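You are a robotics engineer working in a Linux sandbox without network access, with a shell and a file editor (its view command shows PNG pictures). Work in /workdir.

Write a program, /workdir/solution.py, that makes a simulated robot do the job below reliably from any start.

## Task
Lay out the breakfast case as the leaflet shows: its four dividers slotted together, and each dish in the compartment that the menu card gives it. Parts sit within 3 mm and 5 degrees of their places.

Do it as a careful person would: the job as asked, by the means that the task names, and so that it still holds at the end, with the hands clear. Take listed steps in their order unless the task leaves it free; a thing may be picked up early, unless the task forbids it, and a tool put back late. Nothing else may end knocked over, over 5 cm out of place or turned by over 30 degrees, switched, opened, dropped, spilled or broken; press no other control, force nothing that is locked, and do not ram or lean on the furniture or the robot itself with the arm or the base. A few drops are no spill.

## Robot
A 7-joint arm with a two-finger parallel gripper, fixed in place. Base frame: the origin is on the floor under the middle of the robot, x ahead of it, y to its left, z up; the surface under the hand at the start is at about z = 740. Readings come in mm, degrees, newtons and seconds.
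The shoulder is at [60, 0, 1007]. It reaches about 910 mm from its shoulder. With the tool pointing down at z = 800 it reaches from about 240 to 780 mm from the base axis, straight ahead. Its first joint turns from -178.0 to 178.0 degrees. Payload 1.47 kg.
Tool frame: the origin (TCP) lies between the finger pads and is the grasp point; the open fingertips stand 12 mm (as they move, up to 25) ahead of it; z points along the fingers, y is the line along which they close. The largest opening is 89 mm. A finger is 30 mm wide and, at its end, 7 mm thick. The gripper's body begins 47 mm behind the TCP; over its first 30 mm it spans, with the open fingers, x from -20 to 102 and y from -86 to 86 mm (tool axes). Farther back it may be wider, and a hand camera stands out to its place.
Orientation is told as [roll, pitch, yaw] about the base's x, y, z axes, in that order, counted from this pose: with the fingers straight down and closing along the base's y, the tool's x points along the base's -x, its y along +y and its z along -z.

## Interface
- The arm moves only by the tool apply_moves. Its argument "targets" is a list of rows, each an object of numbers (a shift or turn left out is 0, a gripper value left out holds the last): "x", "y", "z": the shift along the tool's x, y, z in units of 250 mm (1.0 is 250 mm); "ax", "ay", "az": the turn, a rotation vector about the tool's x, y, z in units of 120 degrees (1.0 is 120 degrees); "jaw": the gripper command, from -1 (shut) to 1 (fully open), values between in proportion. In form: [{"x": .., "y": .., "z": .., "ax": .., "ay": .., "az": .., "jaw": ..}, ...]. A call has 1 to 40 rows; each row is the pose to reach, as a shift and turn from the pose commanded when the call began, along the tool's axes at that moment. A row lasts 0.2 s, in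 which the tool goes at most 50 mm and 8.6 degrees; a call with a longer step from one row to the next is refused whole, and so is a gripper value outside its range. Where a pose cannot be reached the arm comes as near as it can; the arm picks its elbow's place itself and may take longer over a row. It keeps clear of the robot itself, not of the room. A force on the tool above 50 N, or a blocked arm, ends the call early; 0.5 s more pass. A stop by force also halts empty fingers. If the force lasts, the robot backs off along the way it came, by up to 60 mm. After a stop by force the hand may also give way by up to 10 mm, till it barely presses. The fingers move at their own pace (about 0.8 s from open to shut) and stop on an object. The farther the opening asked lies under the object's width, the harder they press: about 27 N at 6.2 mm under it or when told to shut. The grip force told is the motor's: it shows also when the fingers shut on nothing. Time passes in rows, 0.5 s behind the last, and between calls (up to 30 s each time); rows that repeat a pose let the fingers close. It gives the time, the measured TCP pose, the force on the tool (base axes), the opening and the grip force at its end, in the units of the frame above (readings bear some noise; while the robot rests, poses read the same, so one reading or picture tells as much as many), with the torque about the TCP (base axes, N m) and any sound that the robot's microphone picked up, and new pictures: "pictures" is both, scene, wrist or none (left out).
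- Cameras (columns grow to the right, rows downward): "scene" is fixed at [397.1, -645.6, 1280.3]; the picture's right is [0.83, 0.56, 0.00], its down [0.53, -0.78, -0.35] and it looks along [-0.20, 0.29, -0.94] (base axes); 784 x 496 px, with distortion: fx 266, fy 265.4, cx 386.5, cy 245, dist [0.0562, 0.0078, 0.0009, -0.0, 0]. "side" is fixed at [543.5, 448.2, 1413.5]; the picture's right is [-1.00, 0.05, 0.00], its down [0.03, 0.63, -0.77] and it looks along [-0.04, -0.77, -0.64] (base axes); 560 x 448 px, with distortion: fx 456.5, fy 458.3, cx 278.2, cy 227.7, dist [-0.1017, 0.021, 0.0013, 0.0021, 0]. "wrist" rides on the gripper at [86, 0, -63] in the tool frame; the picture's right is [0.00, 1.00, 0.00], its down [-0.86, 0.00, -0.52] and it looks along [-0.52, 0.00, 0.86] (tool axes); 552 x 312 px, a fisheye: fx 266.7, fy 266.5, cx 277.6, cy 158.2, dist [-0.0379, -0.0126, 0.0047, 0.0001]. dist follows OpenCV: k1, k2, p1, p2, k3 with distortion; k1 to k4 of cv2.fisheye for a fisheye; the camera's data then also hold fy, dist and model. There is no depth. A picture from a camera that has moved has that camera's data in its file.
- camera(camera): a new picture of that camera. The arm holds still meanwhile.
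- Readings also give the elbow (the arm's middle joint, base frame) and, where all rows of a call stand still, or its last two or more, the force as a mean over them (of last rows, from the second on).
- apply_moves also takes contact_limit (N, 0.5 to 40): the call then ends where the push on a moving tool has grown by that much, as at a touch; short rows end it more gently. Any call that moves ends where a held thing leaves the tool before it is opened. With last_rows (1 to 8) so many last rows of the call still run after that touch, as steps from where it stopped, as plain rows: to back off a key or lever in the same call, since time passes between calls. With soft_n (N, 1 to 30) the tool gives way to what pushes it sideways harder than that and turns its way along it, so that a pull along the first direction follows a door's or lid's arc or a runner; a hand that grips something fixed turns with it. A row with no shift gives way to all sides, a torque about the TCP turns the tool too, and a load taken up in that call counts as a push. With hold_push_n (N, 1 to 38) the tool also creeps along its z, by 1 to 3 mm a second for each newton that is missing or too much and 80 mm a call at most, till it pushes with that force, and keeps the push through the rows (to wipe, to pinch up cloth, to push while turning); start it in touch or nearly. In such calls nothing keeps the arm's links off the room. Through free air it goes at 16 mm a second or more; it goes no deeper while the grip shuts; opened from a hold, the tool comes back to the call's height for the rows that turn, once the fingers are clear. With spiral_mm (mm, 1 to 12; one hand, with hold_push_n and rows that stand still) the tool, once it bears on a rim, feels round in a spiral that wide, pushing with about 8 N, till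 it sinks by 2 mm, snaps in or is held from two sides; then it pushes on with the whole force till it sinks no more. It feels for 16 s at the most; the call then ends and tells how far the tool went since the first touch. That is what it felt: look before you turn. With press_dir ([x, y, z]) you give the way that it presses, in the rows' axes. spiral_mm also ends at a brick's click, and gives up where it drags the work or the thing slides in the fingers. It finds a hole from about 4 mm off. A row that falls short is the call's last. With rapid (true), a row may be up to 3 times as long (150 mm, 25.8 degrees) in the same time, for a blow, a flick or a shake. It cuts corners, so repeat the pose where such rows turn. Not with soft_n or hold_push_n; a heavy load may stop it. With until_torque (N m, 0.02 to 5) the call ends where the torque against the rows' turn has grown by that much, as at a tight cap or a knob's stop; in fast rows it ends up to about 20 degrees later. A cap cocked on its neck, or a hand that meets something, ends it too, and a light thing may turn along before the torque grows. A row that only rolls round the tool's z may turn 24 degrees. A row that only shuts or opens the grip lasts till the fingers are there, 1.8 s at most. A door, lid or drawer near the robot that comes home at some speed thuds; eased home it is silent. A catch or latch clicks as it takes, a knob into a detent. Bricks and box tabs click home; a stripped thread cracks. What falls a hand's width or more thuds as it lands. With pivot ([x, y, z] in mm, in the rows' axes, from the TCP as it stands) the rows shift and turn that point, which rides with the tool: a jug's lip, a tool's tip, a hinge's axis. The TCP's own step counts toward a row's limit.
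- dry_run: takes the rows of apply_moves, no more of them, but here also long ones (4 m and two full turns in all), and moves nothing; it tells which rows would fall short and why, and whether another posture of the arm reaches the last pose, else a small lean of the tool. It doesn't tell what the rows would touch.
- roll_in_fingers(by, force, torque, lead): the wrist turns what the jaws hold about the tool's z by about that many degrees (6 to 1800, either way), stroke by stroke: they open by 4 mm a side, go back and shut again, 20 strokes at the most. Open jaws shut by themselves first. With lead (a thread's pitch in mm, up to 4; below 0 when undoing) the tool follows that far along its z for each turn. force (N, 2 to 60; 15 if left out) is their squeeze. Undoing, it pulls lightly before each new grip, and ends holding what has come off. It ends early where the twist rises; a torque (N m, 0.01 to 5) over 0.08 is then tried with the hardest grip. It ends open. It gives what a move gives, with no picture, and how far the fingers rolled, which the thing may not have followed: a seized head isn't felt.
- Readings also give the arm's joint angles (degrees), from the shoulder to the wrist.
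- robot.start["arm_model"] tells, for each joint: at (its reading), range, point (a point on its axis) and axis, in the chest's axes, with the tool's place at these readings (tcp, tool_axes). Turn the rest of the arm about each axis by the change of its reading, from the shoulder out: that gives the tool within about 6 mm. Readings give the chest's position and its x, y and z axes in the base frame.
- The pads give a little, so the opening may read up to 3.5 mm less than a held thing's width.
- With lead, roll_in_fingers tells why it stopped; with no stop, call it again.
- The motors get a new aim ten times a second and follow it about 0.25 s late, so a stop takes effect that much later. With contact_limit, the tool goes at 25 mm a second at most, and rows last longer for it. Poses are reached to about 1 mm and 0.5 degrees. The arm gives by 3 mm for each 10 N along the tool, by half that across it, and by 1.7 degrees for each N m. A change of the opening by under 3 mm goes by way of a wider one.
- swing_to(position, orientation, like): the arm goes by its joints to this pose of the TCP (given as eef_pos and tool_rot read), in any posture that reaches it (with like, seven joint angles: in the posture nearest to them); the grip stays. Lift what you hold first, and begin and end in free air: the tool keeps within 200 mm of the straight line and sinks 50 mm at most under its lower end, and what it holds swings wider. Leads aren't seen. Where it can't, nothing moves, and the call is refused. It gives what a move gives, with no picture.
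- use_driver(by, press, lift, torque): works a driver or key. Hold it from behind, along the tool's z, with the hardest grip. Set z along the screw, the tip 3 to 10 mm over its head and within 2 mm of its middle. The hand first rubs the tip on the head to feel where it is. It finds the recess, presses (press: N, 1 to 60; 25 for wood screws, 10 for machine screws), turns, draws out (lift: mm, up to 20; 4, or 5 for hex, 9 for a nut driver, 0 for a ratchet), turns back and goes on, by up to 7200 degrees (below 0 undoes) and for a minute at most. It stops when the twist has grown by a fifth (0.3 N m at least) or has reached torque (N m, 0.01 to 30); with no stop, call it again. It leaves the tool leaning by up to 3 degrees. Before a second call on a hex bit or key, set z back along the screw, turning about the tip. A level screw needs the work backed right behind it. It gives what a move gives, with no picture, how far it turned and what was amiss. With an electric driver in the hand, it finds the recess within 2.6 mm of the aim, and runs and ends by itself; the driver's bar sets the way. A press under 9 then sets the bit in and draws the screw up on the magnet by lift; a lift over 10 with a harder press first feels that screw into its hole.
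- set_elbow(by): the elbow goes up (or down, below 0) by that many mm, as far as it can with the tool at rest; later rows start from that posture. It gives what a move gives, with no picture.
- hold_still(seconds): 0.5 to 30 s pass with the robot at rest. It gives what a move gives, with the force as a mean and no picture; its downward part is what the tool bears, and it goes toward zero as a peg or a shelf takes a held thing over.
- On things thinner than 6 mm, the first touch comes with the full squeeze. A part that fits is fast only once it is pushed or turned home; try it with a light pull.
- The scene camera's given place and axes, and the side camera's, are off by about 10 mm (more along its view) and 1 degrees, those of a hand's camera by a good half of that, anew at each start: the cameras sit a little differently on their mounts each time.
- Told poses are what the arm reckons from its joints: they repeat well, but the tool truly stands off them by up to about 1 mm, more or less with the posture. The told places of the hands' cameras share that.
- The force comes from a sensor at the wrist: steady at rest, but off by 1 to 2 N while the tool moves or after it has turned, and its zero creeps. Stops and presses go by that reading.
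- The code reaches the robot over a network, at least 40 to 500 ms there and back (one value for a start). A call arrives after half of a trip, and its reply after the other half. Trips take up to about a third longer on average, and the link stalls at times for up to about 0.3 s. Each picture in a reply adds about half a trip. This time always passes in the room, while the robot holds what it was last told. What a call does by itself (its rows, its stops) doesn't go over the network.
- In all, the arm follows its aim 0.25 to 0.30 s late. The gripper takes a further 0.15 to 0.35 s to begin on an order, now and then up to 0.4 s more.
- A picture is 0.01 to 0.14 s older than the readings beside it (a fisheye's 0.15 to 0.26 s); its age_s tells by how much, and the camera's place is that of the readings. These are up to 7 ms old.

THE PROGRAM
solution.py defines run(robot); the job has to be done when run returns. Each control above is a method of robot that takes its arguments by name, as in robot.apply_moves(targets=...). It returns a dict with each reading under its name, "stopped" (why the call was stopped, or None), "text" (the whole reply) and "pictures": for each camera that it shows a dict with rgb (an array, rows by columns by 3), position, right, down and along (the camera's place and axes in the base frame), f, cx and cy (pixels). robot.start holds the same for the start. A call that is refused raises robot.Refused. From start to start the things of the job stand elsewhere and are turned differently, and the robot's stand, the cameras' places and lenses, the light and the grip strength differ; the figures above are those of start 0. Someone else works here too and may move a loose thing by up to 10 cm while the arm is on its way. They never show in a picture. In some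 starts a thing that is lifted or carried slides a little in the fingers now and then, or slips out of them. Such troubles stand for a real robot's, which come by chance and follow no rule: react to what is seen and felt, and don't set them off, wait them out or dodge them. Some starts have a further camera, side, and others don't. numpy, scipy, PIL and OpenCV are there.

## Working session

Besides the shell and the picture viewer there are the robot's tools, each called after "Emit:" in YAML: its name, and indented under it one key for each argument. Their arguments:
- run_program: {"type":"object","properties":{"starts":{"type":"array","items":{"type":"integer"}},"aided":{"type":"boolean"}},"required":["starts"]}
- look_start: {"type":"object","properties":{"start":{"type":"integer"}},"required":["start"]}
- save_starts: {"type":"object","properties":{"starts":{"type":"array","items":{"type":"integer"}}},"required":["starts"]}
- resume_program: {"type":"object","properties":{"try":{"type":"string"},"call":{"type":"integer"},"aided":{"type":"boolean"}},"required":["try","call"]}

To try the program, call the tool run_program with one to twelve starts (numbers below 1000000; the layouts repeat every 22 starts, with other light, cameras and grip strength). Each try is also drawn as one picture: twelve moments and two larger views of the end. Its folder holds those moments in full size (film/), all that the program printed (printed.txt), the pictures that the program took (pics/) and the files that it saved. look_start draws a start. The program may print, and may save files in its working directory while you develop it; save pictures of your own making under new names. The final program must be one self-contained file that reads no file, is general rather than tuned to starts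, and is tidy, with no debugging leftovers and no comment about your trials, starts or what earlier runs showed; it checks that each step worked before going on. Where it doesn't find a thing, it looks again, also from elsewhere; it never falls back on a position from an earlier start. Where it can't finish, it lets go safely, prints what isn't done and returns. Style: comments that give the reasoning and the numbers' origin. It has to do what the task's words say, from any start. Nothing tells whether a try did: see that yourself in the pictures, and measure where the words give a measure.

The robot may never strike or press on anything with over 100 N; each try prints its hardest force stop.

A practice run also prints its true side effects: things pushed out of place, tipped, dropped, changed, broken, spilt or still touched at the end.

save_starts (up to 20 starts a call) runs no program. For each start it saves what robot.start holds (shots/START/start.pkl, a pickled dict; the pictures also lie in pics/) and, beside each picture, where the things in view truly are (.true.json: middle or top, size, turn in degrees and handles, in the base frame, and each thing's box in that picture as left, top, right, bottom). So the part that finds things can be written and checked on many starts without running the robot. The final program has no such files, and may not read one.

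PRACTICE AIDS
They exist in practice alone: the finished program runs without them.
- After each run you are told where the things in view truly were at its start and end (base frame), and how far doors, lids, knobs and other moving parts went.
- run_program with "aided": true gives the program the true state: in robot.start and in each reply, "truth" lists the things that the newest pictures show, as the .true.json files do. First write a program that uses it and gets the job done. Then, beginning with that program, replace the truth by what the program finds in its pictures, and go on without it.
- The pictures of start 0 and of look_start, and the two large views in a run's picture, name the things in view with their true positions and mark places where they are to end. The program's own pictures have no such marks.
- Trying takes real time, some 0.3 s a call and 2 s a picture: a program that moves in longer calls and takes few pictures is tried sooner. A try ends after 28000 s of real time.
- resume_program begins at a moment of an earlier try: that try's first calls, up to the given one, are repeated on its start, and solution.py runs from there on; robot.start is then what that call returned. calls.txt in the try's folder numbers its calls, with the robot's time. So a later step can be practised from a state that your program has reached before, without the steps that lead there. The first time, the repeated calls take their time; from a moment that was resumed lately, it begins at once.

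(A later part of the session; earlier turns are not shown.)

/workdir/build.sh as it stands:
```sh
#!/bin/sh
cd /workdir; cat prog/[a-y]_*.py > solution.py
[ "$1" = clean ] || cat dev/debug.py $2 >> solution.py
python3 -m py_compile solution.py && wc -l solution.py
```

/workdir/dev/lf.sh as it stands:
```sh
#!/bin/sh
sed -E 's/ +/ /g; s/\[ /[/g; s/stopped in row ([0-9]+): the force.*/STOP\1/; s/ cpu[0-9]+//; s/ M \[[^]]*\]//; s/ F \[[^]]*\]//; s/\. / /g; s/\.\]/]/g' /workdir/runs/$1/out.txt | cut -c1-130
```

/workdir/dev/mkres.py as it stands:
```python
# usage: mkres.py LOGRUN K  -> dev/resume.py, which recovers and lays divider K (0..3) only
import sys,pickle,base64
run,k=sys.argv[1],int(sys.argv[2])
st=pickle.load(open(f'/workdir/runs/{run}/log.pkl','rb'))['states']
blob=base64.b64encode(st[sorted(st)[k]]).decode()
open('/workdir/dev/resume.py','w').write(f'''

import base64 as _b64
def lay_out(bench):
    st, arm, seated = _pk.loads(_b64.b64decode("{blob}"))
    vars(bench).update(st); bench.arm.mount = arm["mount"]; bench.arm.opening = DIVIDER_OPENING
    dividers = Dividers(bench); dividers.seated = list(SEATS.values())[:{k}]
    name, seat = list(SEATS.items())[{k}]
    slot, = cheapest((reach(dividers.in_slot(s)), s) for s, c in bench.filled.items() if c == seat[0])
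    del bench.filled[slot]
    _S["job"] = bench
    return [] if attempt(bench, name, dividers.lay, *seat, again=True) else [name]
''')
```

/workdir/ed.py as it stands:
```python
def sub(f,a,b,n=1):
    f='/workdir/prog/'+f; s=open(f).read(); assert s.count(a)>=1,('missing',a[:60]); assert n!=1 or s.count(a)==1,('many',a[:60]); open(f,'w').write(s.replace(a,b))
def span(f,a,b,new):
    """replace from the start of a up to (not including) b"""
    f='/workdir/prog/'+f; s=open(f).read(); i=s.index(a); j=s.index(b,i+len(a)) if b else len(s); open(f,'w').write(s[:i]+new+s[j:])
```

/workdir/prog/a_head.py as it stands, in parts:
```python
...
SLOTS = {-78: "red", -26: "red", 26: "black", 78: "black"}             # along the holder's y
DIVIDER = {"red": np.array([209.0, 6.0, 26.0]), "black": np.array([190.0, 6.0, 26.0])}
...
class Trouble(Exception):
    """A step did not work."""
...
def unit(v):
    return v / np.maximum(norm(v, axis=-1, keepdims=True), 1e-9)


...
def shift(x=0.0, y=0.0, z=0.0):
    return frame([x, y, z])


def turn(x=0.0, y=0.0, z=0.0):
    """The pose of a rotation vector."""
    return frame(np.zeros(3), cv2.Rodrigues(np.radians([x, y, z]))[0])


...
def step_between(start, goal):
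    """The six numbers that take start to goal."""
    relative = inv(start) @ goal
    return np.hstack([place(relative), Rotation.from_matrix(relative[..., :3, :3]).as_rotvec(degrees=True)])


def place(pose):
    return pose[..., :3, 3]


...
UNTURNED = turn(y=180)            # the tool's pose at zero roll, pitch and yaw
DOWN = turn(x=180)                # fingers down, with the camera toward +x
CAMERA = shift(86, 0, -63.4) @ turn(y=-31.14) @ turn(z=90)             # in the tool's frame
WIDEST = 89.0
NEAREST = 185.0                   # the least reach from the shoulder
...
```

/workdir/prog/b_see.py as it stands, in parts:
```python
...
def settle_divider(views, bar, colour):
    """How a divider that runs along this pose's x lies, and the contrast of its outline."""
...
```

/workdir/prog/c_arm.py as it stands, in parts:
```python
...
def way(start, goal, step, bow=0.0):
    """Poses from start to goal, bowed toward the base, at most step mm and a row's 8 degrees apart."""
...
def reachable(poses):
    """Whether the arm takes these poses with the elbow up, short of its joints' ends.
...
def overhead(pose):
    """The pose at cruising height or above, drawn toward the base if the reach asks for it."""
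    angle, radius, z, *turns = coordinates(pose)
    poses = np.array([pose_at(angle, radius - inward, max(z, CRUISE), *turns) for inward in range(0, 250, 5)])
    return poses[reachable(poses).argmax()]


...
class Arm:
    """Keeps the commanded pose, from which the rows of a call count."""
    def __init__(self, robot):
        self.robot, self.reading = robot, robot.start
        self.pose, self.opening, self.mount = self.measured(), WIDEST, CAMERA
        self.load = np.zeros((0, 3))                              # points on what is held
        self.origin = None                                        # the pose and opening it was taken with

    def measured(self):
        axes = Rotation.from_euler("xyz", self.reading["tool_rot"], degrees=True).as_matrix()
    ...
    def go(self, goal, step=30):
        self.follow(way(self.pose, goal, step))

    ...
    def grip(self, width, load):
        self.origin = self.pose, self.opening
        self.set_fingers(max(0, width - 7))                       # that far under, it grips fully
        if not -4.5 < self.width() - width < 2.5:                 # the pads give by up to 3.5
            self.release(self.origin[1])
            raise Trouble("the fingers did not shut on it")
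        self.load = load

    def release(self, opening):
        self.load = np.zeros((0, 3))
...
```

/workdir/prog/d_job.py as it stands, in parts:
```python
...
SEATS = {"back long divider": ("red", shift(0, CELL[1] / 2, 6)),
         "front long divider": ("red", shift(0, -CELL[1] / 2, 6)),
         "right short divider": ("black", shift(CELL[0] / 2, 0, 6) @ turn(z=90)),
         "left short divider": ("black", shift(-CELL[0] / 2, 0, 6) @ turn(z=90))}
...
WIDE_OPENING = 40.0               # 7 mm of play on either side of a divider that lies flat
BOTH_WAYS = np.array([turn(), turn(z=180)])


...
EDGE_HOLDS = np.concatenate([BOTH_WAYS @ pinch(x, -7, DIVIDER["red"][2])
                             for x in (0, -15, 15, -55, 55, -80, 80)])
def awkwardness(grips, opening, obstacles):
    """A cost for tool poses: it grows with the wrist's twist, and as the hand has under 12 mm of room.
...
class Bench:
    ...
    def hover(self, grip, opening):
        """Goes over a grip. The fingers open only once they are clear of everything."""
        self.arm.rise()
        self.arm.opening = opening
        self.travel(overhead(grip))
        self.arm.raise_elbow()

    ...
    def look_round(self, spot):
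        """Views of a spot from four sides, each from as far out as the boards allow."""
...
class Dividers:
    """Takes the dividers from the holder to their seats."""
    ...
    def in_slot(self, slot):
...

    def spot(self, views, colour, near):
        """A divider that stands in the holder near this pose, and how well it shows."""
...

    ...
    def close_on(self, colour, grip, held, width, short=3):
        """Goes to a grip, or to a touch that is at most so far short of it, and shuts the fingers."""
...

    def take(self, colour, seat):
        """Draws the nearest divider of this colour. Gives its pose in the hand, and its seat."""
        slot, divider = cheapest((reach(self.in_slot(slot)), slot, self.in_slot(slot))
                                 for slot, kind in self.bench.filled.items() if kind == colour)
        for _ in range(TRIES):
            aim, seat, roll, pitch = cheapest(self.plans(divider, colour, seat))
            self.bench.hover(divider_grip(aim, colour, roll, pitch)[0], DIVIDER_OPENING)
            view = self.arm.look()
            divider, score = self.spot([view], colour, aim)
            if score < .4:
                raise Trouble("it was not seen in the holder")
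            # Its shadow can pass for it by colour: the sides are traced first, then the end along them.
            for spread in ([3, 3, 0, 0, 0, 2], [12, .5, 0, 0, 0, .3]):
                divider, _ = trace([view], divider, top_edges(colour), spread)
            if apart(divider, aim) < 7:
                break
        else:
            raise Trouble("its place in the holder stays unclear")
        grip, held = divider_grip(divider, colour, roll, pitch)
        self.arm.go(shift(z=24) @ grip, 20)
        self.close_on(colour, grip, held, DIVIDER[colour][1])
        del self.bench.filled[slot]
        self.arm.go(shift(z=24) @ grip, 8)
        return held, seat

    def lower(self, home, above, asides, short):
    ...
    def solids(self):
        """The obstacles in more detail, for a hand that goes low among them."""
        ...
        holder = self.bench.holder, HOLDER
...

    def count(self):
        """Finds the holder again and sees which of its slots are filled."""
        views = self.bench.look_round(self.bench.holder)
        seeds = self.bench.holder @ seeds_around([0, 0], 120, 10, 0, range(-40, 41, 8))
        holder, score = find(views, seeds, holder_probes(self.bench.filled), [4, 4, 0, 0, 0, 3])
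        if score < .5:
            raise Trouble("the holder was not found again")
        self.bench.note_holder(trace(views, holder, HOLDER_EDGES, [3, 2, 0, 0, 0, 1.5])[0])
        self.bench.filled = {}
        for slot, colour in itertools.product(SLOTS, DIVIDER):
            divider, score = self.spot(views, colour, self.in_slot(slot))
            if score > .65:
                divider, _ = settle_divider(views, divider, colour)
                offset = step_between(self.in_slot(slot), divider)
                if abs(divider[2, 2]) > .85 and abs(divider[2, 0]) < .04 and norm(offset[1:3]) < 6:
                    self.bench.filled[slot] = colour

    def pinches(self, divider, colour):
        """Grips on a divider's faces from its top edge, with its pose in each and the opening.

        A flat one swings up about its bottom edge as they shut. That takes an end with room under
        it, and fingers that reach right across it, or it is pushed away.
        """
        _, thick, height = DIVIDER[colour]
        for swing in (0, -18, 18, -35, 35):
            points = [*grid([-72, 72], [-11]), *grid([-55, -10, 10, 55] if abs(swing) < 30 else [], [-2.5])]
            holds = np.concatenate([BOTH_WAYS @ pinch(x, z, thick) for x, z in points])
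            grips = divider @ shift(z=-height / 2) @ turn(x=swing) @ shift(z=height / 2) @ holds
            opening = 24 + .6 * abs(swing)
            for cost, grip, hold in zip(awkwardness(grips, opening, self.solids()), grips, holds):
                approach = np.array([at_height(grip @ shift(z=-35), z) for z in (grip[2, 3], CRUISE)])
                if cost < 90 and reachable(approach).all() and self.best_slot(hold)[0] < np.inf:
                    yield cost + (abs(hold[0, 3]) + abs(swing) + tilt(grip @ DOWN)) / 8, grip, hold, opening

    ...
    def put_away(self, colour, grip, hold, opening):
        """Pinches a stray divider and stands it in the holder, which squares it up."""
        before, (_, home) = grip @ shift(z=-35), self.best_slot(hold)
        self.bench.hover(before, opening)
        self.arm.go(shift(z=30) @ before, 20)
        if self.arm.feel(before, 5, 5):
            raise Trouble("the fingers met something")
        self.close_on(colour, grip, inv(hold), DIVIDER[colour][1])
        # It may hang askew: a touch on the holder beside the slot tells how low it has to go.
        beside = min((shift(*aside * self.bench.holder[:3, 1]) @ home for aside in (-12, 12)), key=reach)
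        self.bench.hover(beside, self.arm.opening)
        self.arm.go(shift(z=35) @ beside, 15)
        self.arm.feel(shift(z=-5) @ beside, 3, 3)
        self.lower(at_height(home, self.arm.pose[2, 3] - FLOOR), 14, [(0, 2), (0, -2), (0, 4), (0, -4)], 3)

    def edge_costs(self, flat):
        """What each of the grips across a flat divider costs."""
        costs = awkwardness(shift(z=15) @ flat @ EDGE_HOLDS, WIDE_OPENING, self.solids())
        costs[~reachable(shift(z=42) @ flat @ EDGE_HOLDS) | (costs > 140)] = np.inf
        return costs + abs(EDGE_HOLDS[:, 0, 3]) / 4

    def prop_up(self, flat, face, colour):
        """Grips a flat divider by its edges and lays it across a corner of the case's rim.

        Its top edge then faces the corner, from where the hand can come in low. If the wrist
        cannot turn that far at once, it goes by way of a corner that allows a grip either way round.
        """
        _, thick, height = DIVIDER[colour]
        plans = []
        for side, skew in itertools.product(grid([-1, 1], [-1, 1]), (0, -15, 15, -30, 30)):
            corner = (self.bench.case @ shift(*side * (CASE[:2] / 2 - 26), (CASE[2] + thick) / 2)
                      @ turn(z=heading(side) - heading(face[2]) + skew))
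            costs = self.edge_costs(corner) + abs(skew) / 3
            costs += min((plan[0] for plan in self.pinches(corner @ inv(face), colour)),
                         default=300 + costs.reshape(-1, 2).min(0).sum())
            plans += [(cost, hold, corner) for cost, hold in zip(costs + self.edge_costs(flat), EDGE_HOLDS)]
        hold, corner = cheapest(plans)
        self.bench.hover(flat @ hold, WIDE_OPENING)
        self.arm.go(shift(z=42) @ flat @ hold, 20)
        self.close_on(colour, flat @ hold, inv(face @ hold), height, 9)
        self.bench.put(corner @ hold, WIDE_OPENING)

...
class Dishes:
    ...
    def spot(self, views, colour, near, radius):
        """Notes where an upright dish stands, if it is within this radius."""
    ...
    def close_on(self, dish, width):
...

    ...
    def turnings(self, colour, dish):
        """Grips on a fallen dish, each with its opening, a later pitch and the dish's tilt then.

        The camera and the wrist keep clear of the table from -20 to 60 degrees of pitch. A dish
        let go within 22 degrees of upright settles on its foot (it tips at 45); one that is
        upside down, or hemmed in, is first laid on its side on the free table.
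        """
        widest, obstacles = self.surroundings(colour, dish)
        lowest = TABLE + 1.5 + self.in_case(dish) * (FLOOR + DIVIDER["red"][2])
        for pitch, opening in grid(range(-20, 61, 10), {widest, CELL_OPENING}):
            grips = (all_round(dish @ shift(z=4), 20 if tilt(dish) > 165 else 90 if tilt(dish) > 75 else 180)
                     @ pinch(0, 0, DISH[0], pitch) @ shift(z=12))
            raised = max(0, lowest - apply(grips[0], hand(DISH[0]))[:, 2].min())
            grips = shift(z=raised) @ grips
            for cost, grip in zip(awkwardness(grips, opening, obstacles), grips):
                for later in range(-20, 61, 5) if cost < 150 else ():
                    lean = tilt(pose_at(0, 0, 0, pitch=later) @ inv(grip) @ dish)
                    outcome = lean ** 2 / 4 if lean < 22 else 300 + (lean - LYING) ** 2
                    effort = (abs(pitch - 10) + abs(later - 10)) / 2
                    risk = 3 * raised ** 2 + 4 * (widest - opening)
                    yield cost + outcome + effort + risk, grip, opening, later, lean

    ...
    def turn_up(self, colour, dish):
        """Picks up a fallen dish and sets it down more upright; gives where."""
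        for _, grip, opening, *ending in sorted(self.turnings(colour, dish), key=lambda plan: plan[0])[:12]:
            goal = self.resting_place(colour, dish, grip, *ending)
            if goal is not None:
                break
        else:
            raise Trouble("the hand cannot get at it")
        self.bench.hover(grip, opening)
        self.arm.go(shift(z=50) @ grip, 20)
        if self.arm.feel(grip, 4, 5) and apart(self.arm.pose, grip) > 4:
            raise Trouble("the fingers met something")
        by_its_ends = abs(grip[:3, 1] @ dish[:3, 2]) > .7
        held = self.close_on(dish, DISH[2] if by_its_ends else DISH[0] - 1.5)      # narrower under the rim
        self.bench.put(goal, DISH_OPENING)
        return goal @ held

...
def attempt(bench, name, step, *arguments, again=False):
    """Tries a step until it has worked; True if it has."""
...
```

```bash
cd /workdir && python3 - <<'EOF'
from ed import *
sub('c_arm.py','''        self.origin = None                                        # the pose and opening it was taken with
''','''        self.origin = None                                        # the pose and opening it was taken with
        self.tried = []                                           # grips begun since the last one that held
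''')
sub('c_arm.py','''        self.load = load

''','''        self.load, self.tried = load, []

    def distrust(self, grips):
        """A cost for grips within 20 (mm and degrees) of failed ones, so that the next try differs."""
        return sum(80 * (norm(step_between(failed, grips), axis=1) < 20)
                   for grip in self.tried for failed in grip @ BOTH_WAYS)

''')
sub('d_job.py','''BOTH_WAYS = np.array([turn(), turn(z=180)])
''','')
sub('a_head.py','''DOWN = turn(x=180)                # fingers down, with the camera toward +x
''','''DOWN = turn(x=180)                # fingers down, with the camera toward +x
BOTH_WAYS = np.array([turn(), turn(z=180)])                            # the two fingers are alike
''')
sub('d_job.py','''        self.arm.go(shift(z=24) @ grip, 20)
        self.close_on(colour, grip, held, DIVIDER[colour][1])
        del self.bench.filled[slot]
''','''        del self.bench.filled[slot]
        self.arm.go(shift(z=24) @ grip, 20)
        self.close_on(colour, grip, held, DIVIDER[colour][1])
''')
sub('d_job.py','''    def count(self):
''','''    def stands_in(self, views, slot, colour):
        """Whether a divider of this colour stands in the slot; an empty one scores under .55.

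        One that the hand has not touched stays in its slot, though a knock can lean it by 20 degrees.
        """
        divider, score = self.spot(views, colour, self.in_slot(slot))
        if score < .62:
            return False
        if slot in self.bench.filled:
            return self.bench.filled[slot] == colour
        divider, _ = settle_divider(views, divider, colour)
        _, aside, above = abs(place(inv(self.in_slot(slot)) @ divider))
        return abs(divider[2, 2]) > .85 and abs(divider[2, 0]) < .04 and aside < 8 and above < 5

    def count(self):
''')
sub('d_job.py','''        self.bench.filled = {}
        for slot, colour in itertools.product(SLOTS, DIVIDER):
            divider, score = self.spot(views, colour, self.in_slot(slot))
            if score > .65:
                divider, _ = settle_divider(views, divider, colour)
                offset = step_between(self.in_slot(slot), divider)
                if abs(divider[2, 2]) > .85 and abs(divider[2, 0]) < .04 and norm(offset[1:3]) < 6:
                    self.bench.filled[slot] = colour
''','''        self.bench.filled = {slot: colour for slot, colour in itertools.product(SLOTS, DIVIDER)
                             if self.stands_in(views, slot, colour)}
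''')
sub('d_job.py','''            for cost, grip, hold in zip(awkwardness(grips, opening, self.solids()), grips, holds):
''','''            costs = awkwardness(grips, opening, self.solids()) + self.arm.distrust(grips)
            for cost, grip, hold in zip(costs, grips, holds):
''')
sub('d_job.py','''        self.bench.hover(before, opening)
''','''        self.arm.tried.append(grip)
        self.bench.hover(before, opening)
''')
sub('d_job.py','''        costs[~reachable(shift(z=42) @ flat @ EDGE_HOLDS)''','''        costs += self.arm.distrust(flat @ EDGE_HOLDS)
        costs[~reachable(shift(z=42) @ flat @ EDGE_HOLDS)''')
sub('d_job.py','''        self.bench.hover(flat @ hold, WIDE_OPENING)
''','''        self.arm.tried.append(flat @ hold)
        self.bench.hover(flat @ hold, WIDE_OPENING)
''')
sub('d_job.py','''            for cost, grip in zip(awkwardness(grips, opening, obstacles), grips):
''','''            for cost, grip in zip(awkwardness(grips, opening, obstacles) + self.arm.distrust(grips), grips):
''')
sub('d_job.py','''        self.bench.hover(grip, opening)
        self.arm.go(shift(z=50)''','''        self.arm.tried.append(grip)
        self.bench.hover(grip, opening)
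        self.arm.go(shift(z=50)''')
EOF
./build.sh dbg dev/resume.py; awk 'length>110' prog/*.py
```

```text
1747 solution.py
```

Emit:
resume_program:
  try: "025_start242"
  call: 41
  aided: true

```text
start 242: the program ran to its end; ended at 358 s after 113 calls; force stops 0; side effects: none; picture: runs/029_start242/film.png
truly, at the start (base frame, mm): black lacquer breakfast case middle [590.0, -328.0, 755.0], turned -135.0 degrees; long red divider middle [659.0, -31.0, 761.0], turned -147.0 degrees; short black divider middle [715.0, -119.0, 761.0], turned -147.0 degrees; long red divider middle [687.0, -75.0, 761.0], turned -147.0 degrees; short black divider middle [744.0, -162.0, 761.0], turned -147.0 degrees; brown dish middle [404.0, -551.0, 762.0], turned -64.0 degrees; white dish middle [507.0, -590.0, 762.0], turned -65.0 degrees; teal dish middle [335.0, -289.0, 762.0], turned -97.0 degrees; yellow dish middle [128.0, -558.0, 762.0], turned -108.0 degrees; blue dish middle [412.0, -415.0, 762.0], turned 42.0 degrees; pink dish middle [205.0, -382.0, 762.0], turned -85.0 degrees; purple dish middle [283.0, -444.0, 762.0], turned 142.0 degrees; orange dish middle [454.0, -190.0, 762.0], turned -150.0 degrees; green dish middle [252.0, -662.0, 762.0], turned 166.0 degrees
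truly, at the end (base frame, mm): black lacquer breakfast case middle [590.0, -328.0, 755.0], turned -135.0 degrees; long red divider middle [614.0, -350.0, 761.0], turned 45.0 degrees; short black divider middle [717.0, -121.0, 761.0], turned -147.0 degrees; long red divider middle [687.0, -75.0, 761.0], turned -147.0 degrees; short black divider middle [744.0, -162.0, 761.0], turned -147.0 degrees; brown dish middle [404.0, -551.0, 762.0], turned -64.0 degrees; white dish middle [507.0, -590.0, 762.0], turned -65.0 degrees; teal dish middle [335.0, -289.0, 762.0], turned -97.0 degrees; yellow dish middle [128.0, -558.0, 762.0], turned -108.0 degrees; blue dish middle [412.0, -415.0, 762.0], turned 42.0 degrees; pink dish middle [205.0, -382.0, 762.0], turned -85.0 degrees; purple dish middle [283.0, -444.0, 762.0], turned 142.0 degrees; orange dish middle [454.0, -190.0, 762.0], turned -150.0 degrees; green dish middle [252.0, -662.0, 762.0], turned 166.0 degrees; leaflet middle [775.0, -552.0, 873.0], turned -137.0 degrees; divider holder middle [701.0, -97.0, 748.0], turned -147.0 degrees
back long divider: the fingers did not shut on it
The breakfast case is laid out.
```

```bash
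cd /workdir && dev/lf.sh 029_start242 | grep -v '^ find #' | grep -v look_round | head -50; python3 dev/mkres.py 026_start240 1 && ./build.sh dbg dev/resume.py
```

```text
 cost 596
lay red #0 [-20, 652, 865, -61, 0, 10]
recover red #0 [-20, 652, 865, -61, 0, 10]
count #0 [-20, 652, 865, -61, 0, 10]
 trace #10 [701 -97 748] [-2.5 -2.2 0 0 0 -0.6] q0.53 divider h err [-0.1 -0.1 0 ] -0.2 tilt 0
 filled {-26: 'red', 26: 'black', 78: 'black'}
 find_fallen_divider #20 [676 -128 770] t70 q0.58 long red err [0.3 4.1 0.4] 0.6 tilt 89
prop_up red #20 [-15, 604, 930, -130, 0, 0]
 cost 80
 #24 t150 [631.3, -158.4, 790.4] w 40.4 
 TROUBLE in prop_up the fingers did not shut on it
let_go #26 [-15, 593, 791, 130, 0, 3]
lay red #27 [-15, 593, 865, 130, 0, 3]
recover red #27 [-15, 593, 865, 130, 0, 3]
count #27 [-15, 593, 865, 130, 0, 3]
 trace #38 [701 -97 748] [3.9 -0.5 0 0 0 -0.6] q0.54 divider h err [-0.5 -0.2 0 ] -0.3 tilt 0
 filled {-26: 'red', 26: 'black', 78: 'black'}
 find_fallen_divider #49 [674 -126 768] t89 q0.59 long red err [0.3 2.1 0.1] 0.4 tilt 89
prop_up red #49 [-21, 546, 930, 130, 0, 0]
 cost 95
 #52 t216 [609.9, -171.0, 793.0] w 40.0 
put #53 [-17, 575, 792, 128, 0, 4]
 #56 t228 [665.5, -253.1, 795.1] w 26.0 STOP13
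 find_fallen_divider #68 [594 -213 775] t83 q0.65 long red err [0.4 1.6 -0.1] 0.2 tilt 90
put_away red #68 [-18, 608, 930, -130, 0, 0]
 #72 t274 [548.0, -148.5, 813.8] w 44.8 
 #73 t277 [535.3, -171.6, 789.5] w 44.8 
 #78 t288 [583.7, -65.5, 789.4] w 6.0 STOP9
lower #78 [-7, 528, 789, -40, 0, 0]
 #80 t291 [589.9, -75.5, 783.1] w 6.0 STOP9
count #81 [-8, 535, 783, -41, 0, 0]
 trace #92 [701 -97 748] [-3.6 -1.8 0 0 0 -0.2] q0.53 divider h err [-0 0 0] -0.4 tilt 0
 settle_divider #92 [652 -35 761] [0.6 -0.7 0.3 -1.3 -0.1 0.3] q0.71 long red err [0 -1 0.3] 0.4 tilt 0
 filled {-78: 'red', -26: 'red', 26: 'black', 78: 'black'}
take red #92 [-13, 601, 930, 130, 0, 0]
 cost 600
 trace #95 [652 -35 761] [-0.3 -1.1 0 0 0 -0.7] q0.67 long red err [-0.4 0.8 0 ] 0.5 tilt 0
 trace #95 [652 -36 761] [-0.1 0 0 0 0 -0 ] q0.73 long red err [-0.4 0.8 0 ] 0.4 tilt 0
 trace #97 [652 -35 761] [0.5 -1.3 0 0 0 -0.7] q0.68 long red err [-0.2 0.8 0 ] 0.5 tilt 0
 trace #97 [652 -36 761] [-0.1 -0 0 0 0 0 ] q0.73 long red err [-0.2 0.7 0 ] 0.5 tilt 0
 #99 t332 [670.0, -24.7, 784.8] w 20.0 
slot_in red #101 [-2, 610, 808, -35, 0, 10]
 fit #104 [590 -327 755] [0 -0.1 0 0 0 0 ] q0.60 black lac err [-0.3 -0.7 0 ] 0.5 tilt 0
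 trace #104 [635 -330 816] [-0.3 -0.1 0 -0 0 0 ] q0.71 long red err [-0.1 0.5 -0.1] 0.4 tilt 0
lower #104 [-28, 668, 839, -74, 0, 10]
 #106 t347 [628.1, -335.3, 784.6] w 6.0 STOP18
press_home #107 [-31, 660, 785, -76, 0, 10]
 #112 t357 [613.7, -350.6, 798.2] w 0.0 STOP12
let_go #112 [-32, 655, 798, -78, 0, 0]
END t 358.2 calls 113 cpu 47.800596146
1747 solution.py
```

Emit:
resume_program:
  try: "025_start240"
  call: 58
  aided: true

```text
start 240: the program ran to its end; ended at 343 s after 86 calls; force stops 0; side effects: none; picture: runs/030_start240/film.png
truly, at the start (base frame, mm): black lacquer breakfast case middle [628.0, 122.0, 755.0], turned -93.0 degrees; long red divider middle [558.0, 446.0, 761.0], turned -106.0 degrees; short black divider middle [658.0, 417.0, 761.0], turned -106.0 degrees; long red divider middle [608.0, 432.0, 761.0], turned -106.0 degrees; short black divider middle [708.0, 402.0, 761.0], turned -106.0 degrees; brown dish middle [662.0, -332.0, 762.0], turned 128.0 degrees; white dish middle [733.0, -64.0, 762.0], turned 151.0 degrees; teal dish middle [401.0, 147.0, 762.0], turned -8.0 degrees; yellow dish middle [703.0, -195.0, 762.0], turned -2.0 degrees; blue dish middle [437.0, 0.0, 762.0], turned -141.0 degrees; pink dish middle [418.0, -131.0, 762.0], turned 161.0 degrees; purple dish middle [526.0, -301.0, 762.0], turned -177.0 degrees; orange dish middle [624.0, -50.0, 762.0], turned -149.0 degrees; green dish middle [616.0, -241.0, 762.0], turned -16.0 degrees
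truly, at the end (base frame, mm): black lacquer breakfast case middle [628.0, 122.0, 755.0], turned -93.0 degrees; long red divider middle [661.0, 120.0, 761.0], turned -93.0 degrees; short black divider middle [661.0, 416.0, 761.0], turned -106.0 degrees; long red divider middle [595.0, 123.0, 761.0], turned -93.0 degrees; short black divider middle [708.0, 402.0, 761.0], turned -106.0 degrees; brown dish middle [662.0, -332.0, 762.0], turned 128.0 degrees; white dish middle [733.0, -64.0, 762.0], turned 151.0 degrees; teal dish middle [401.0, 147.0, 762.0], turned -8.0 degrees; yellow dish middle [703.0, -195.0, 762.0], turned -2.0 degrees; blue dish middle [437.0, 0.0, 762.0], turned -141.0 degrees; pink dish middle [418.0, -131.0, 762.0], turned 161.0 degrees; purple dish middle [526.0, -301.0, 762.0], turned -177.0 degrees; orange dish middle [624.0, -50.0, 762.0], turned -149.0 degrees; green dish middle [616.0, -241.0, 762.0], turned -16.0 degrees; leaflet middle [886.0, 193.0, 873.0], turned -90.0 degrees; divider holder middle [633.0, 424.0, 748.0], turned -106.0 degrees
The breakfast case is laid out.
```

```bash
cd /workdir && dev/lf.sh 030_start240 | grep -v '^ find #' | grep -v look_round | head -50
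```

```text
 cost 698
lay red #0 [28, 633, 865, -53, 0, 10]
recover red #0 [28, 633, 865, -53, 0, 10]
count #0 [28, 633, 865, -53, 0, 10]
 trace #11 [634 424 748] [2 -2 0 0 0 0.5] q0.59 divider h err [-0.3 0.9 0 ] -0.5 tilt 0
 settle_divider #11 [634 385 760] [5.7 6.5 -0.5 -81.1 0.3 0.3] q0.76 long red err [0.3 -1.3 1.3] -0.7 tilt 90
 filled {26: 'black', 78: 'black'}
 find_fallen_divider #21 [635 386 760] t91 q0.65 long red err [0.2 1.1 1.8] -1.0 tilt 90
prop_up red #21 [32, 585, 930, -130, 0, 0]
 cost 106
 #25 t198 [611.4, 309.0, 777.9] w 40.1 
put #26 [29, 632, 778, 136, 0, 0]
 #29 t210 [615.0, 262.3, 793.5] w 25.8 STOP13
 find_fallen_divider #42 [557 209 774] t89 q0.56 long red err [-0.1 -0.9 -1.1] -0.1 tilt 90
put_away red #42 [20, 567, 930, 130, 0, 0]
 #45 t256 [585.7, 284.6, 809.9] w 45.2 
 #46 t259 [604.3, 263.4, 789.3] w 45.2 
 #51 t271 [574.4, 355.5, 789.9] w 6.1 STOP9
lower #51 [35, 625, 790, 141, 0, 0]
 #53 t275 [586.5, 352.7, 781.8] w 6.1 STOP10
count #54 [34, 633, 782, 140, 0, 0]
 trace #66 [634 424 748] [-2 -1.8 0 0 0 0.4] q0.58 divider h err [-0.4 1.3 0 ] -0.5 tilt 0
 settle_divider #66 [607 422 762] [0.4 0.1 1.3 -0.8 0.1 0.2] q0.70 long red err [-0.6 0.4 1.3] 0.5 tilt 0
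 filled {-26: 'red', 26: 'black', 78: 'black'}
take red #66 [41, 666, 930, -131, 0, 0]
 cost 699
 trace #68 [606 422 761] [0.4 -1.4 0 0 0 -0.5] q0.67 long red err [0.1 -0.3 0 ] 0.4 tilt 0
 trace #68 [606 422 761] [-0 -0.1 0 0 0 -0 ] q0.73 long red err [0.1 -0.4 0 ] 0.3 tilt 0
 trace #70 [606 421 761] [-0.3 -1.3 0 0 0 -0.7] q0.68 long red err [-0.9 -0.6 0 ] 0.5 tilt 0
 trace #70 [606 422 761] [0.6 -0 0 0 0 0 ] q0.74 long red err [-0.2 -0.6 0 ] 0.5 tilt 0
 #72 t315 [612.3, 441.5, 784.4] w 20.4 
slot_in red #74 [39, 707, 808, -35, 0, 10]
 fit #77 [629 121 755] [-0.2 0.4 0 0 0 0.1] q0.60 black lac err [1.4 0.7 0 ] 0.4 tilt 0
 trace #77 [596 152 816] [-0.2 0.3 0 -0 0 -0.2] q0.73 long red err [-0.8 0.2 0.2] 0.1 tilt 1
lower #77 [18, 565, 839, -69, 0, 10]
 #79 t330 [596.9, 142.9, 784.5] w 6.1 STOP19
press_home #80 [15, 555, 784, -73, 0, 10]
 #85 t341 [595.6, 122.5, 797.7] w 0.0 STOP12
let_go #85 [13, 549, 798, -75, 0, 0]
END t 342.7 calls 86 cpu 34.344097591
```

```bash
cd /workdir && cat > dev/drop3.py <<'EOF'


# practice: let go of every divider once near the holder; no dishes
_rng = np.random.default_rng()
_follow = Arm.follow; _D = {'when': None}
_lay = Dividers.lay
def _lay2(self, again, *a):
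    if not again: _D['when'] = 2
    return _lay(self, again, *a)
Dividers.lay = _lay2
def _follow2(self, poses, **o):
    if len(self.load) and _D['when'] is not None:
        _D['when'] -= 1
        if _D['when'] < 0:
            _D['when'] = None
            h = _S['job'].holder
            d = h[:3, 0] * _rng.uniform(-25, 25) + h[:3, 1] * _rng.uniform(-25, 50) + unit(place(poses[-1]) - place(self.pose)) * [1, 1, 0] * _rng.uniform(0, 45)
            goal = overhead(shift(*d) @ self.pose @ turn(z=_rng.uniform(-5, 5)))
            poses = np.array([*way(self.pose, goal, 20), goal, goal]); j = len(poses) - 3
            rows = [dict(zip(("x", "y", "z", "ax", "ay", "az"), row), jaw=2 * (self.opening + 14 * (i >= j)) / WIDEST - 1) for i, row in enumerate((step_between(self.pose, poses) / np.repeat([250, 120], 3)).tolist())]
            self.reading = self.robot.apply_moves(targets=rows); self.pose = goal; self.opening += 14
            self.load = np.zeros((0, 3))
            raise Trouble("DROP")
    return _follow(self, poses, **o)
Arm.follow = _follow2
def lay_out(bench):
    attempt(bench, "first look", bench.take_stock)
    dividers = Dividers(bench)
    for done, (name, seat) in enumerate(SEATS.items()):
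        if not attempt(bench, name[:5], dividers.lay, *seat):
            return list(SEATS)[done:]
    bench.look_round(bench.case)
    return ["dishes skipped"]
EOF
./build.sh dbg dev/drop3.py
```

```text
1768 solution.py
```

Emit:
run_program:
  starts: [132,133,134,135,136,137,138,139]
  aided: true

```text
start 132: the program ran to its end; ended at 1255 s after 493 calls; force stops 0; side effects: none; picture: runs/031_start132/film.png
truly, at the start (base frame, mm): black lacquer breakfast case middle [590.0, -328.0, 755.0], turned -135.0 degrees; long red divider middle [659.0, -31.0, 761.0], turned -147.0 degrees; short black divider middle [715.0, -119.0, 761.0], turned -147.0 degrees; long red divider middle [687.0, -75.0, 761.0], turned -147.0 degrees; short black divider middle [744.0, -162.0, 761.0], turned -147.0 degrees; brown dish middle [404.0, -551.0, 762.0], turned -64.0 degrees; white dish middle [507.0, -590.0, 762.0], turned -65.0 degrees; teal dish middle [335.0, -289.0, 762.0], turned -97.0 degrees; yellow dish middle [128.0, -558.0, 762.0], turned -108.0 degrees; blue dish middle [412.0, -415.0, 762.0], turned 42.0 degrees; pink dish middle [205.0, -382.0, 762.0], turned -85.0 degrees; purple dish middle [283.0, -444.0, 762.0], turned 142.0 degrees; orange dish middle [454.0, -190.0, 762.0], turned -150.0 degrees; green dish middle [252.0, -662.0, 762.0], turned 166.0 degrees
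truly, at the end (base frame, mm): black lacquer breakfast case middle [590.0, -328.0, 755.0], turned -135.0 degrees; long red divider middle [613.0, -351.0, 761.0], turned -135.0 degrees; short black divider middle [565.0, -353.0, 761.0], turned -45.0 degrees; long red divider middle [566.0, -304.0, 761.0], turned -135.0 degrees; short black divider middle [615.0, -302.0, 761.0], turned 135.0 degrees; brown dish middle [404.0, -551.0, 762.0], turned -64.0 degrees; white dish middle [507.0, -590.0, 762.0], turned -65.0 degrees; teal dish middle [335.0, -289.0, 762.0], turned -97.0 degrees; yellow dish middle [128.0, -558.0, 762.0], turned -108.0 degrees; blue dish middle [412.0, -415.0, 762.0], turned 42.0 degrees; pink dish middle [205.0, -382.0, 762.0], turned -85.0 degrees; purple dish middle [283.0, -444.0, 762.0], turned 142.0 degrees; orange dish middle [454.0, -190.0, 762.0], turned -150.0 degrees; green dish middle [252.0, -662.0, 762.0], turned 166.0 degrees; divider holder middle [704.0, -101.0, 748.0], turned -147.0 degrees; leaflet middle [775.0, -552.0, 873.0], turned -137.0 degrees
back : DROP
front: DROP
right: DROP
right: the fingers met something
right: the fingers met something
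left : DROP
Not done: dishes skipped

start 133: the program ran to its end; ended at 1797 s after 694 calls; force stops 0; side effects: none; picture: runs/031_start133/film.png
truly, at the start (base frame, mm): black lacquer breakfast case middle [527.0, 117.0, 755.0], turned -5.0 degrees; long red divider middle [400.0, 383.0, 761.0], turned -101.0 degrees; short black divider middle [502.0, 363.0, 761.0], turned -101.0 degrees; long red divider middle [451.0, 373.0, 761.0], turned -101.0 degrees; short black divider middle [553.0, 353.0, 761.0], turned -101.0 degrees; brown dish middle [586.0, -246.0, 762.0], turned -160.0 degrees; white dish middle [347.0, -167.0, 762.0], turned -30.0 degrees; teal dish middle [362.0, -19.0, 762.0], turned 84.0 degrees; yellow dish middle [695.0, -262.0, 762.0], turned 110.0 degrees; blue dish middle [482.0, -85.0, 762.0], turned -74.0 degrees; pink dish middle [708.0, -147.0, 762.0], turned -91.0 degrees; purple dish middle [497.0, -243.0, 762.0], turned 154.0 degrees; orange dish middle [707.0, -37.0, 762.0], turned 86.0 degrees; green dish middle [629.0, -128.0, 762.0], turned -160.0 degrees; divider holder middle [476.0, 368.0, 748.0], turned -101.0 degrees
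truly, at the end (base frame, mm): black lacquer breakfast case middle [528.0, 117.0, 755.0], turned -5.0 degrees; long red divider middle [531.0, 149.0, 761.0], turned -5.0 degrees; short black divider middle [563.0, 113.0, 761.0], turned -96.0 degrees; long red divider middle [525.0, 84.0, 761.0], turned -5.0 degrees; short black divider middle [492.0, 120.0, 761.0], turned 85.0 degrees; brown dish middle [586.0, -246.0, 762.0], turned -160.0 degrees; white dish middle [347.0, -167.0, 762.0], turned -30.0 degrees; teal dish middle [362.0, -19.0, 762.0], turned 84.0 degrees; yellow dish middle [695.0, -262.0, 762.0], turned 110.0 degrees; blue dish middle [482.0, -85.0, 762.0], turned -74.0 degrees; pink dish middle [708.0, -147.0, 762.0], turned -91.0 degrees; purple dish middle [497.0, -243.0, 762.0], turned 154.0 degrees; orange dish middle [707.0, -37.0, 762.0], turned 86.0 degrees; green dish middle [630.0, -128.0, 762.0], turned -160.0 degrees; divider holder middle [480.0, 368.0, 748.0], turned -102.0 degrees; leaflet middle [874.0, 173.0, 873.0], turned -95.0 degrees
back : DROP
back : the fingers met something
back : the fingers met something
front: DROP
front: the fingers met something
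front: the fingers met something
front: the fingers met something
front: the fingers met something
front: the fingers met something
right: DROP
left : it slipped out of the fingers
left : DROP
Not done: dishes skipped

start 134: the program ran to its end; ended at 991 s after 376 calls; force stops 0; side effects: none; picture: runs/031_start134/film.png
truly, at the start (base frame, mm): black lacquer breakfast case middle [508.0, 78.0, 755.0], turned -76.0 degrees; long red divider middle [527.0, 331.0, 761.0], turned -78.0 degrees; short black divider middle [629.0, 354.0, 761.0], turned -78.0 degrees; long red divider middle [578.0, 343.0, 761.0], turned -78.0 degrees; short black divider middle [680.0, 365.0, 761.0], turned -78.0 degrees; brown dish middle [323.0, -17.0, 762.0], turned -72.0 degrees; white dish middle [634.0, -417.0, 762.0], turned 171.0 degrees; teal dish middle [723.0, 68.0, 762.0], turned 6.0 degrees; yellow dish middle [395.0, -223.0, 762.0], turned -69.0 degrees; blue dish middle [709.0, 212.0, 762.0], turned 59.0 degrees; pink dish middle [524.0, -353.0, 762.0], turned 4.0 degrees; purple dish middle [530.0, -192.0, 762.0], turned 177.0 degrees; orange dish middle [626.0, -118.0, 762.0], turned 64.0 degrees; green dish middle [688.0, -19.0, 762.0], turned -100.0 degrees; divider holder middle [604.0, 348.0, 748.0], turned -78.0 degrees
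truly, at the end (base frame, mm): black lacquer breakfast case middle [508.0, 78.0, 755.0], turned -76.0 degrees; long red divider middle [540.0, 86.0, 761.0], turned 104.0 degrees; short black divider middle [517.0, 43.0, 761.0], turned 14.0 degrees; long red divider middle [476.0, 69.0, 761.0], turned 104.0 degrees; short black divider middle [500.0, 113.0, 761.0], turned -166.0 degrees; brown dish middle [323.0, -17.0, 762.0], turned -72.0 degrees; white dish middle [634.0, -417.0, 762.0], turned 171.0 degrees; teal dish middle [723.0, 68.0, 762.0], turned 6.0 degrees; yellow dish middle [395.0, -223.0, 762.0], turned -69.0 degrees; blue dish middle [709.0, 212.0, 762.0], turned 59.0 degrees; pink dish middle [524.0, -353.0, 762.0], turned 4.0 degrees; purple dish middle [530.0, -192.0, 762.0], turned 177.0 degrees; orange dish middle [626.0, -118.0, 762.0], turned 64.0 degrees; green dish middle [688.0, -19.0, 762.0], turned -100.0 degrees; divider holder middle [610.0, 349.0, 748.0], turned -77.0 degrees
back : DROP
front: DROP
right: DROP
left : DROP
Not done: dishes skipped

start 135: the program ran to its end; ended at 921 s after 300 calls; force stops 0; side effects: none; picture: runs/031_start135/film.png
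truly, at the start (base frame, mm): black lacquer breakfast case middle [626.0, 94.0, 755.0], turned -89.0 degrees; long red divider middle [516.0, 401.0, 761.0], turned -111.0 degrees; short black divider middle [613.0, 364.0, 761.0], turned -111.0 degrees; long red divider middle [564.0, 383.0, 761.0], turned -111.0 degrees; short black divider middle [661.0, 345.0, 761.0], turned -111.0 degrees; brown dish middle [596.0, -245.0, 762.0], turned 88.0 degrees; white dish middle [605.0, -372.0, 762.0], turned -89.0 degrees; teal dish middle [509.0, -73.0, 762.0], turned -87.0 degrees; yellow dish middle [668.0, -300.0, 762.0], turned -10.0 degrees; blue dish middle [366.0, 51.0, 762.0], turned 112.0 degrees; pink dish middle [311.0, -85.0, 762.0], turned 82.0 degrees; purple dish middle [387.0, -375.0, 762.0], turned 96.0 degrees; orange dish middle [687.0, -168.0, 762.0], turned 178.0 degrees; green dish middle [601.0, -144.0, 762.0], turned 147.0 degrees
truly, at the end (base frame, mm): black lacquer breakfast case middle [626.0, 94.0, 755.0], turned -89.0 degrees; long red divider middle [557.0, 338.0, 769.0], turned -110.0 degrees; short black divider middle [619.0, 362.0, 761.0], turned -110.0 degrees; long red divider middle [568.0, 382.0, 761.0], turned -110.0 degrees; short black divider middle [667.0, 344.0, 761.0], turned -110.0 degrees; brown dish middle [596.0, -245.0, 762.0], turned 88.0 degrees; white dish middle [605.0, -372.0, 762.0], turned -89.0 degrees; teal dish middle [509.0, -73.0, 762.0], turned -87.0 degrees; yellow dish middle [668.0, -300.0, 762.0], turned -10.0 degrees; blue dish middle [366.0, 51.0, 762.0], turned 112.0 degrees; pink dish middle [311.0, -85.0, 762.0], turned 82.0 degrees; purple dish middle [387.0, -375.0, 762.0], turned 96.0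 degrees; orange dish middle [687.0, -168.0, 762.0], turned 178.0 degrees; green dish middle [601.0, -144.0, 762.0], turned 147.0 degrees; divider holder middle [595.0, 371.0, 748.0], turned -110.0 degrees
back : DROP
back : the fingers did not shut on it
back : it was not found
back : it was not found
back : it was not found
back : it was not found
back : it was not found
Not done: back long divider, front long divider, right short divider, left short divider

start 136: the program ran to its end; ended at 1280 s after 524 calls; force stops 0; side effects: none; picture: runs/031_start136/film.png
truly, at the start (base frame, mm): black lacquer breakfast case middle [634.0, 109.0, 755.0], turned -88.0 degrees; long red divider middle [579.0, 398.0, 761.0], turned -74.0 degrees; short black divider middle [679.0, 427.0, 761.0], turned -74.0 degrees; long red divider middle [629.0, 412.0, 761.0], turned -74.0 degrees; short black divider middle [729.0, 441.0, 761.0], turned -74.0 degrees; brown dish middle [616.0, -233.0, 762.0], turned 140.0 degrees; white dish middle [527.0, -117.0, 762.0], turned -71.0 degrees; teal dish middle [392.0, 14.0, 762.0], turned 166.0 degrees; yellow dish middle [628.0, -143.0, 762.0], turned -55.0 degrees; blue dish middle [382.0, 174.0, 762.0], turned 16.0 degrees; pink dish middle [434.0, -129.0, 762.0], turned -103.0 degrees; purple dish middle [421.0, -216.0, 762.0], turned 169.0 degrees; orange dish middle [468.0, -28.0, 762.0], turned -86.0 degrees; green dish middle [569.0, -326.0, 762.0], turned 57.0 degrees
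truly, at the end (base frame, mm): black lacquer breakfast case middle [634.0, 109.0, 755.0], turned -88.0 degrees; long red divider middle [667.0, 110.0, 761.0], turned -88.0 degrees; short black divider middle [635.0, 73.0, 761.0], turned 1.0 degrees; long red divider middle [601.0, 108.0, 761.0], turned -88.0 degrees; short black divider middle [772.0, 429.0, 756.0], turned -104.0 degrees; brown dish middle [616.0, -233.0, 762.0], turned 140.0 degrees; white dish middle [527.0, -117.0, 762.0], turned -71.0 degrees; teal dish middle [392.0, 14.0, 762.0], turned 166.0 degrees; yellow dish middle [628.0, -143.0, 762.0], turned -55.0 degrees; blue dish middle [382.0, 174.0, 762.0], turned 16.0 degrees; pink dish middle [434.0, -129.0, 762.0], turned -103.0 degrees; purple dish middle [421.0, -216.0, 762.0], turned 169.0 degrees; orange dish middle [468.0, -28.0, 762.0], turned -86.0 degrees; green dish middle [569.0, -326.0, 762.0], turned 57.0 degrees; divider holder middle [655.0, 420.0, 748.0], turned -74.0 degrees; leaflet middle [893.0, 124.0, 873.0], turned -94.0 degrees
back : DROP
front: DROP
right: DROP
left : DROP
left : the hand cannot get there
left : the hand cannot get there
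left : the hand cannot get there
left : the hand cannot get there
left : the hand cannot get there
left : the hand cannot get there
Not done: left short divider

start 137: the program ran to its end; ended at 476 s after 200 calls; force stops 0; side effects: none; picture: runs/031_start137/film.png
truly, at the start (base frame, mm): black lacquer breakfast case middle [620.0, 235.0, 755.0], turned 178.0 degrees; long red divider middle [529.0, 508.0, 761.0], turned -91.0 degrees; short black divider middle [633.0, 505.0, 761.0], turned -91.0 degrees; long red divider middle [581.0, 506.0, 761.0], turned -91.0 degrees; short black divider middle [685.0, 504.0, 761.0], turned -91.0 degrees; brown dish middle [604.0, -128.0, 762.0], turned -106.0 degrees; white dish middle [580.0, -222.0, 762.0], turned 144.0 degrees; teal dish middle [400.0, 48.0, 762.0], turned -42.0 degrees; yellow dish middle [722.0, -41.0, 762.0], turned -1.0 degrees; blue dish middle [416.0, 246.0, 762.0], turned -150.0 degrees; pink dish middle [353.0, -53.0, 762.0], turned 109.0 degrees; purple dish middle [380.0, -166.0, 762.0], turned -65.0 degrees; orange dish middle [706.0, 60.0, 762.0], turned 31.0 degrees; green dish middle [577.0, 60.0, 762.0], turned -147.0 degrees; divider holder middle [607.0, 506.0, 748.0], turned -91.0 degrees; leaflet middle [872.0, 230.0, 873.0], turned -90.0 degrees
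truly, at the end (base frame, mm): black lacquer breakfast case middle [620.0, 235.0, 755.0], turned 178.0 degrees; long red divider middle [558.0, 518.0, 769.0], turned -94.0 degrees; short black divider middle [624.0, 503.0, 761.0], turned -93.0 degrees; long red divider middle [569.0, 508.0, 761.0], turned -94.0 degrees; short black divider middle [676.0, 501.0, 761.0], turned -93.0 degrees; brown dish middle [604.0, -128.0, 762.0], turned -106.0 degrees; white dish middle [580.0, -222.0, 762.0], turned 144.0 degrees; teal dish middle [400.0, 48.0, 762.0], turned -42.0 degrees; yellow dish middle [722.0, -41.0, 762.0], turned -1.0 degrees; blue dish middle [416.0, 246.0, 762.0], turned -150.0 degrees; pink dish middle [353.0, -53.0, 762.0], turned 109.0 degrees; purple dish middle [380.0, -166.0, 762.0], turned -65.0 degrees; orange dish middle [706.0, 60.0, 762.0], turned 31.0 degrees; green dish middle [577.0, 60.0, 762.0], turned -147.0 degrees; divider holder middle [598.0, 505.0, 748.0], turned -94.0 degrees; leaflet middle [872.0, 230.0, 873.0], turned -90.0 degrees
back : DROP
back : the fingers did not shut on it
back : the fingers did not shut on it
back : the fingers did not shut on it
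back : the fingers did not shut on it
back : the fingers did not shut on it
back : the fingers did not shut on it
Not done: back long divider, front long divider, right short divider, left short divider

start 138: the program ran to its end; ended at 522 s after 212 calls; force stops 0; side effects: none; picture: runs/031_start138/film.png
truly, at the start (base frame, mm): black lacquer breakfast case middle [441.0, 127.0, 755.0], turned -82.0 degrees; long red divider middle [519.0, 468.0, 761.0], turned -115.0 degrees; short black divider middle [613.0, 423.0, 761.0], turned -115.0 degrees; long red divider middle [566.0, 445.0, 761.0], turned -115.0 degrees; short black divider middle [660.0, 401.0, 761.0], turned -115.0 degrees; brown dish middle [567.0, -151.0, 762.0], turned -141.0 degrees; white dish middle [592.0, -243.0, 762.0], turned 117.0 degrees; teal dish middle [695.0, 152.0, 762.0], turned 113.0 degrees; yellow dish middle [705.0, -151.0, 762.0], turned 27.0 degrees; blue dish middle [698.0, 254.0, 762.0], turned -54.0 degrees; pink dish middle [496.0, -302.0, 762.0], turned -40.0 degrees; purple dish middle [345.0, -58.0, 762.0], turned 165.0 degrees; orange dish middle [689.0, 63.0, 762.0], turned 26.0 degrees; green dish middle [634.0, -55.0, 762.0], turned 63.0 degrees; divider holder middle [589.0, 434.0, 748.0], turned -115.0 degrees
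truly, at the end (base frame, mm): black lacquer breakfast case middle [441.0, 127.0, 755.0], turned -82.0 degrees; long red divider middle [540.0, 463.0, 769.0], turned -116.0 degrees; short black divider middle [601.0, 426.0, 761.0], turned -117.0 degrees; long red divider middle [553.0, 453.0, 761.0], turned -117.0 degrees; short black divider middle [648.0, 403.0, 761.0], turned -117.0 degrees; brown dish middle [567.0, -151.0, 762.0], turned -141.0 degrees; white dish middle [592.0, -243.0, 762.0], turned 117.0 degrees; teal dish middle [695.0, 152.0, 762.0], turned 113.0 degrees; yellow dish middle [705.0, -151.0, 762.0], turned 27.0 degrees; blue dish middle [698.0, 254.0, 762.0], turned -54.0 degrees; pink dish middle [496.0, -302.0, 762.0], turned -40.0 degrees; purple dish middle [345.0, -58.0, 762.0], turned 165.0 degrees; orange dish middle [689.0, 63.0, 762.0], turned 26.0 degrees; green dish middle [634.0, -55.0, 762.0], turned 63.0 degrees; divider holder middle [577.0, 438.0, 748.0], turned -117.0 degrees; leaflet middle [890.0, 268.0, 873.0], turned -85.0 degrees
back : DROP
back : the fingers met something
back : the fingers did not shut on it
back : the fingers did not shut on it
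back : the fingers did not shut on it
back : the fingers did not shut on it
back : the fingers did not shut on it
Not done: back long divider, front long divider, right short divider, left short divider

start 139: the program ran to its end; ended at 894 s after 342 calls; force stops 0; side effects: none; picture: runs/031_start139/film.png
truly, at the start (base frame, mm): black lacquer breakfast case middle [612.0, 241.0, 755.0], turned -86.0 degrees; long red divider middle [510.0, 547.0, 761.0], turned -115.0 degrees; short black divider middle [604.0, 503.0, 761.0], turned -115.0 degrees; long red divider middle [557.0, 525.0, 761.0], turned -115.0 degrees; short black divider middle [651.0, 481.0, 761.0], turned -115.0 degrees; brown dish middle [301.0, 2.0, 762.0], turned -8.0 degrees; white dish middle [710.0, 8.0, 762.0], turned 140.0 degrees; teal dish middle [416.0, 67.0, 762.0], turned -65.0 degrees; yellow dish middle [713.0, -98.0, 762.0], turned -111.0 degrees; blue dish middle [562.0, 63.0, 762.0], turned 55.0 degrees; pink dish middle [450.0, 181.0, 762.0], turned 149.0 degrees; purple dish middle [439.0, -28.0, 762.0], turned 96.0 degrees; orange dish middle [663.0, -255.0, 762.0], turned -63.0 degrees; green dish middle [565.0, -137.0, 762.0], turned -116.0 degrees; divider holder middle [580.0, 514.0, 748.0], turned -115.0 degrees
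truly, at the end (base frame, mm): black lacquer breakfast case middle [612.0, 241.0, 755.0], turned -86.0 degrees; long red divider middle [645.0, 242.0, 761.0], turned -86.0 degrees; short black divider middle [615.0, 204.0, 761.0], turned -176.0 degrees; long red divider middle [579.0, 238.0, 761.0], turned -86.0 degrees; short black divider middle [610.0, 276.0, 761.0], turned -176.0 degrees; brown dish middle [301.0, 2.0, 762.0], turned -8.0 degrees; white dish middle [710.0, 8.0, 762.0], turned 140.0 degrees; teal dish middle [416.0, 67.0, 762.0], turned -65.0 degrees; yellow dish middle [713.0, -98.0, 762.0], turned -111.0 degrees; blue dish middle [562.0, 63.0, 762.0], turned 55.0 degrees; pink dish middle [450.0, 181.0, 762.0], turned 149.0 degrees; purple dish middle [439.0, -28.0, 762.0], turned 96.0 degrees; orange dish middle [663.0, -255.0, 762.0], turned -63.0 degrees; green dish middle [565.0, -137.0, 762.0], turned -116.0 degrees; divider holder middle [587.0, 511.0, 748.0], turned -115.0 degrees; leaflet middle [916.0, 281.0, 873.0], turned -92.0 degrees
back : DROP
front: DROP
right: DROP
left : DROP
Not done: dishes skipped
```

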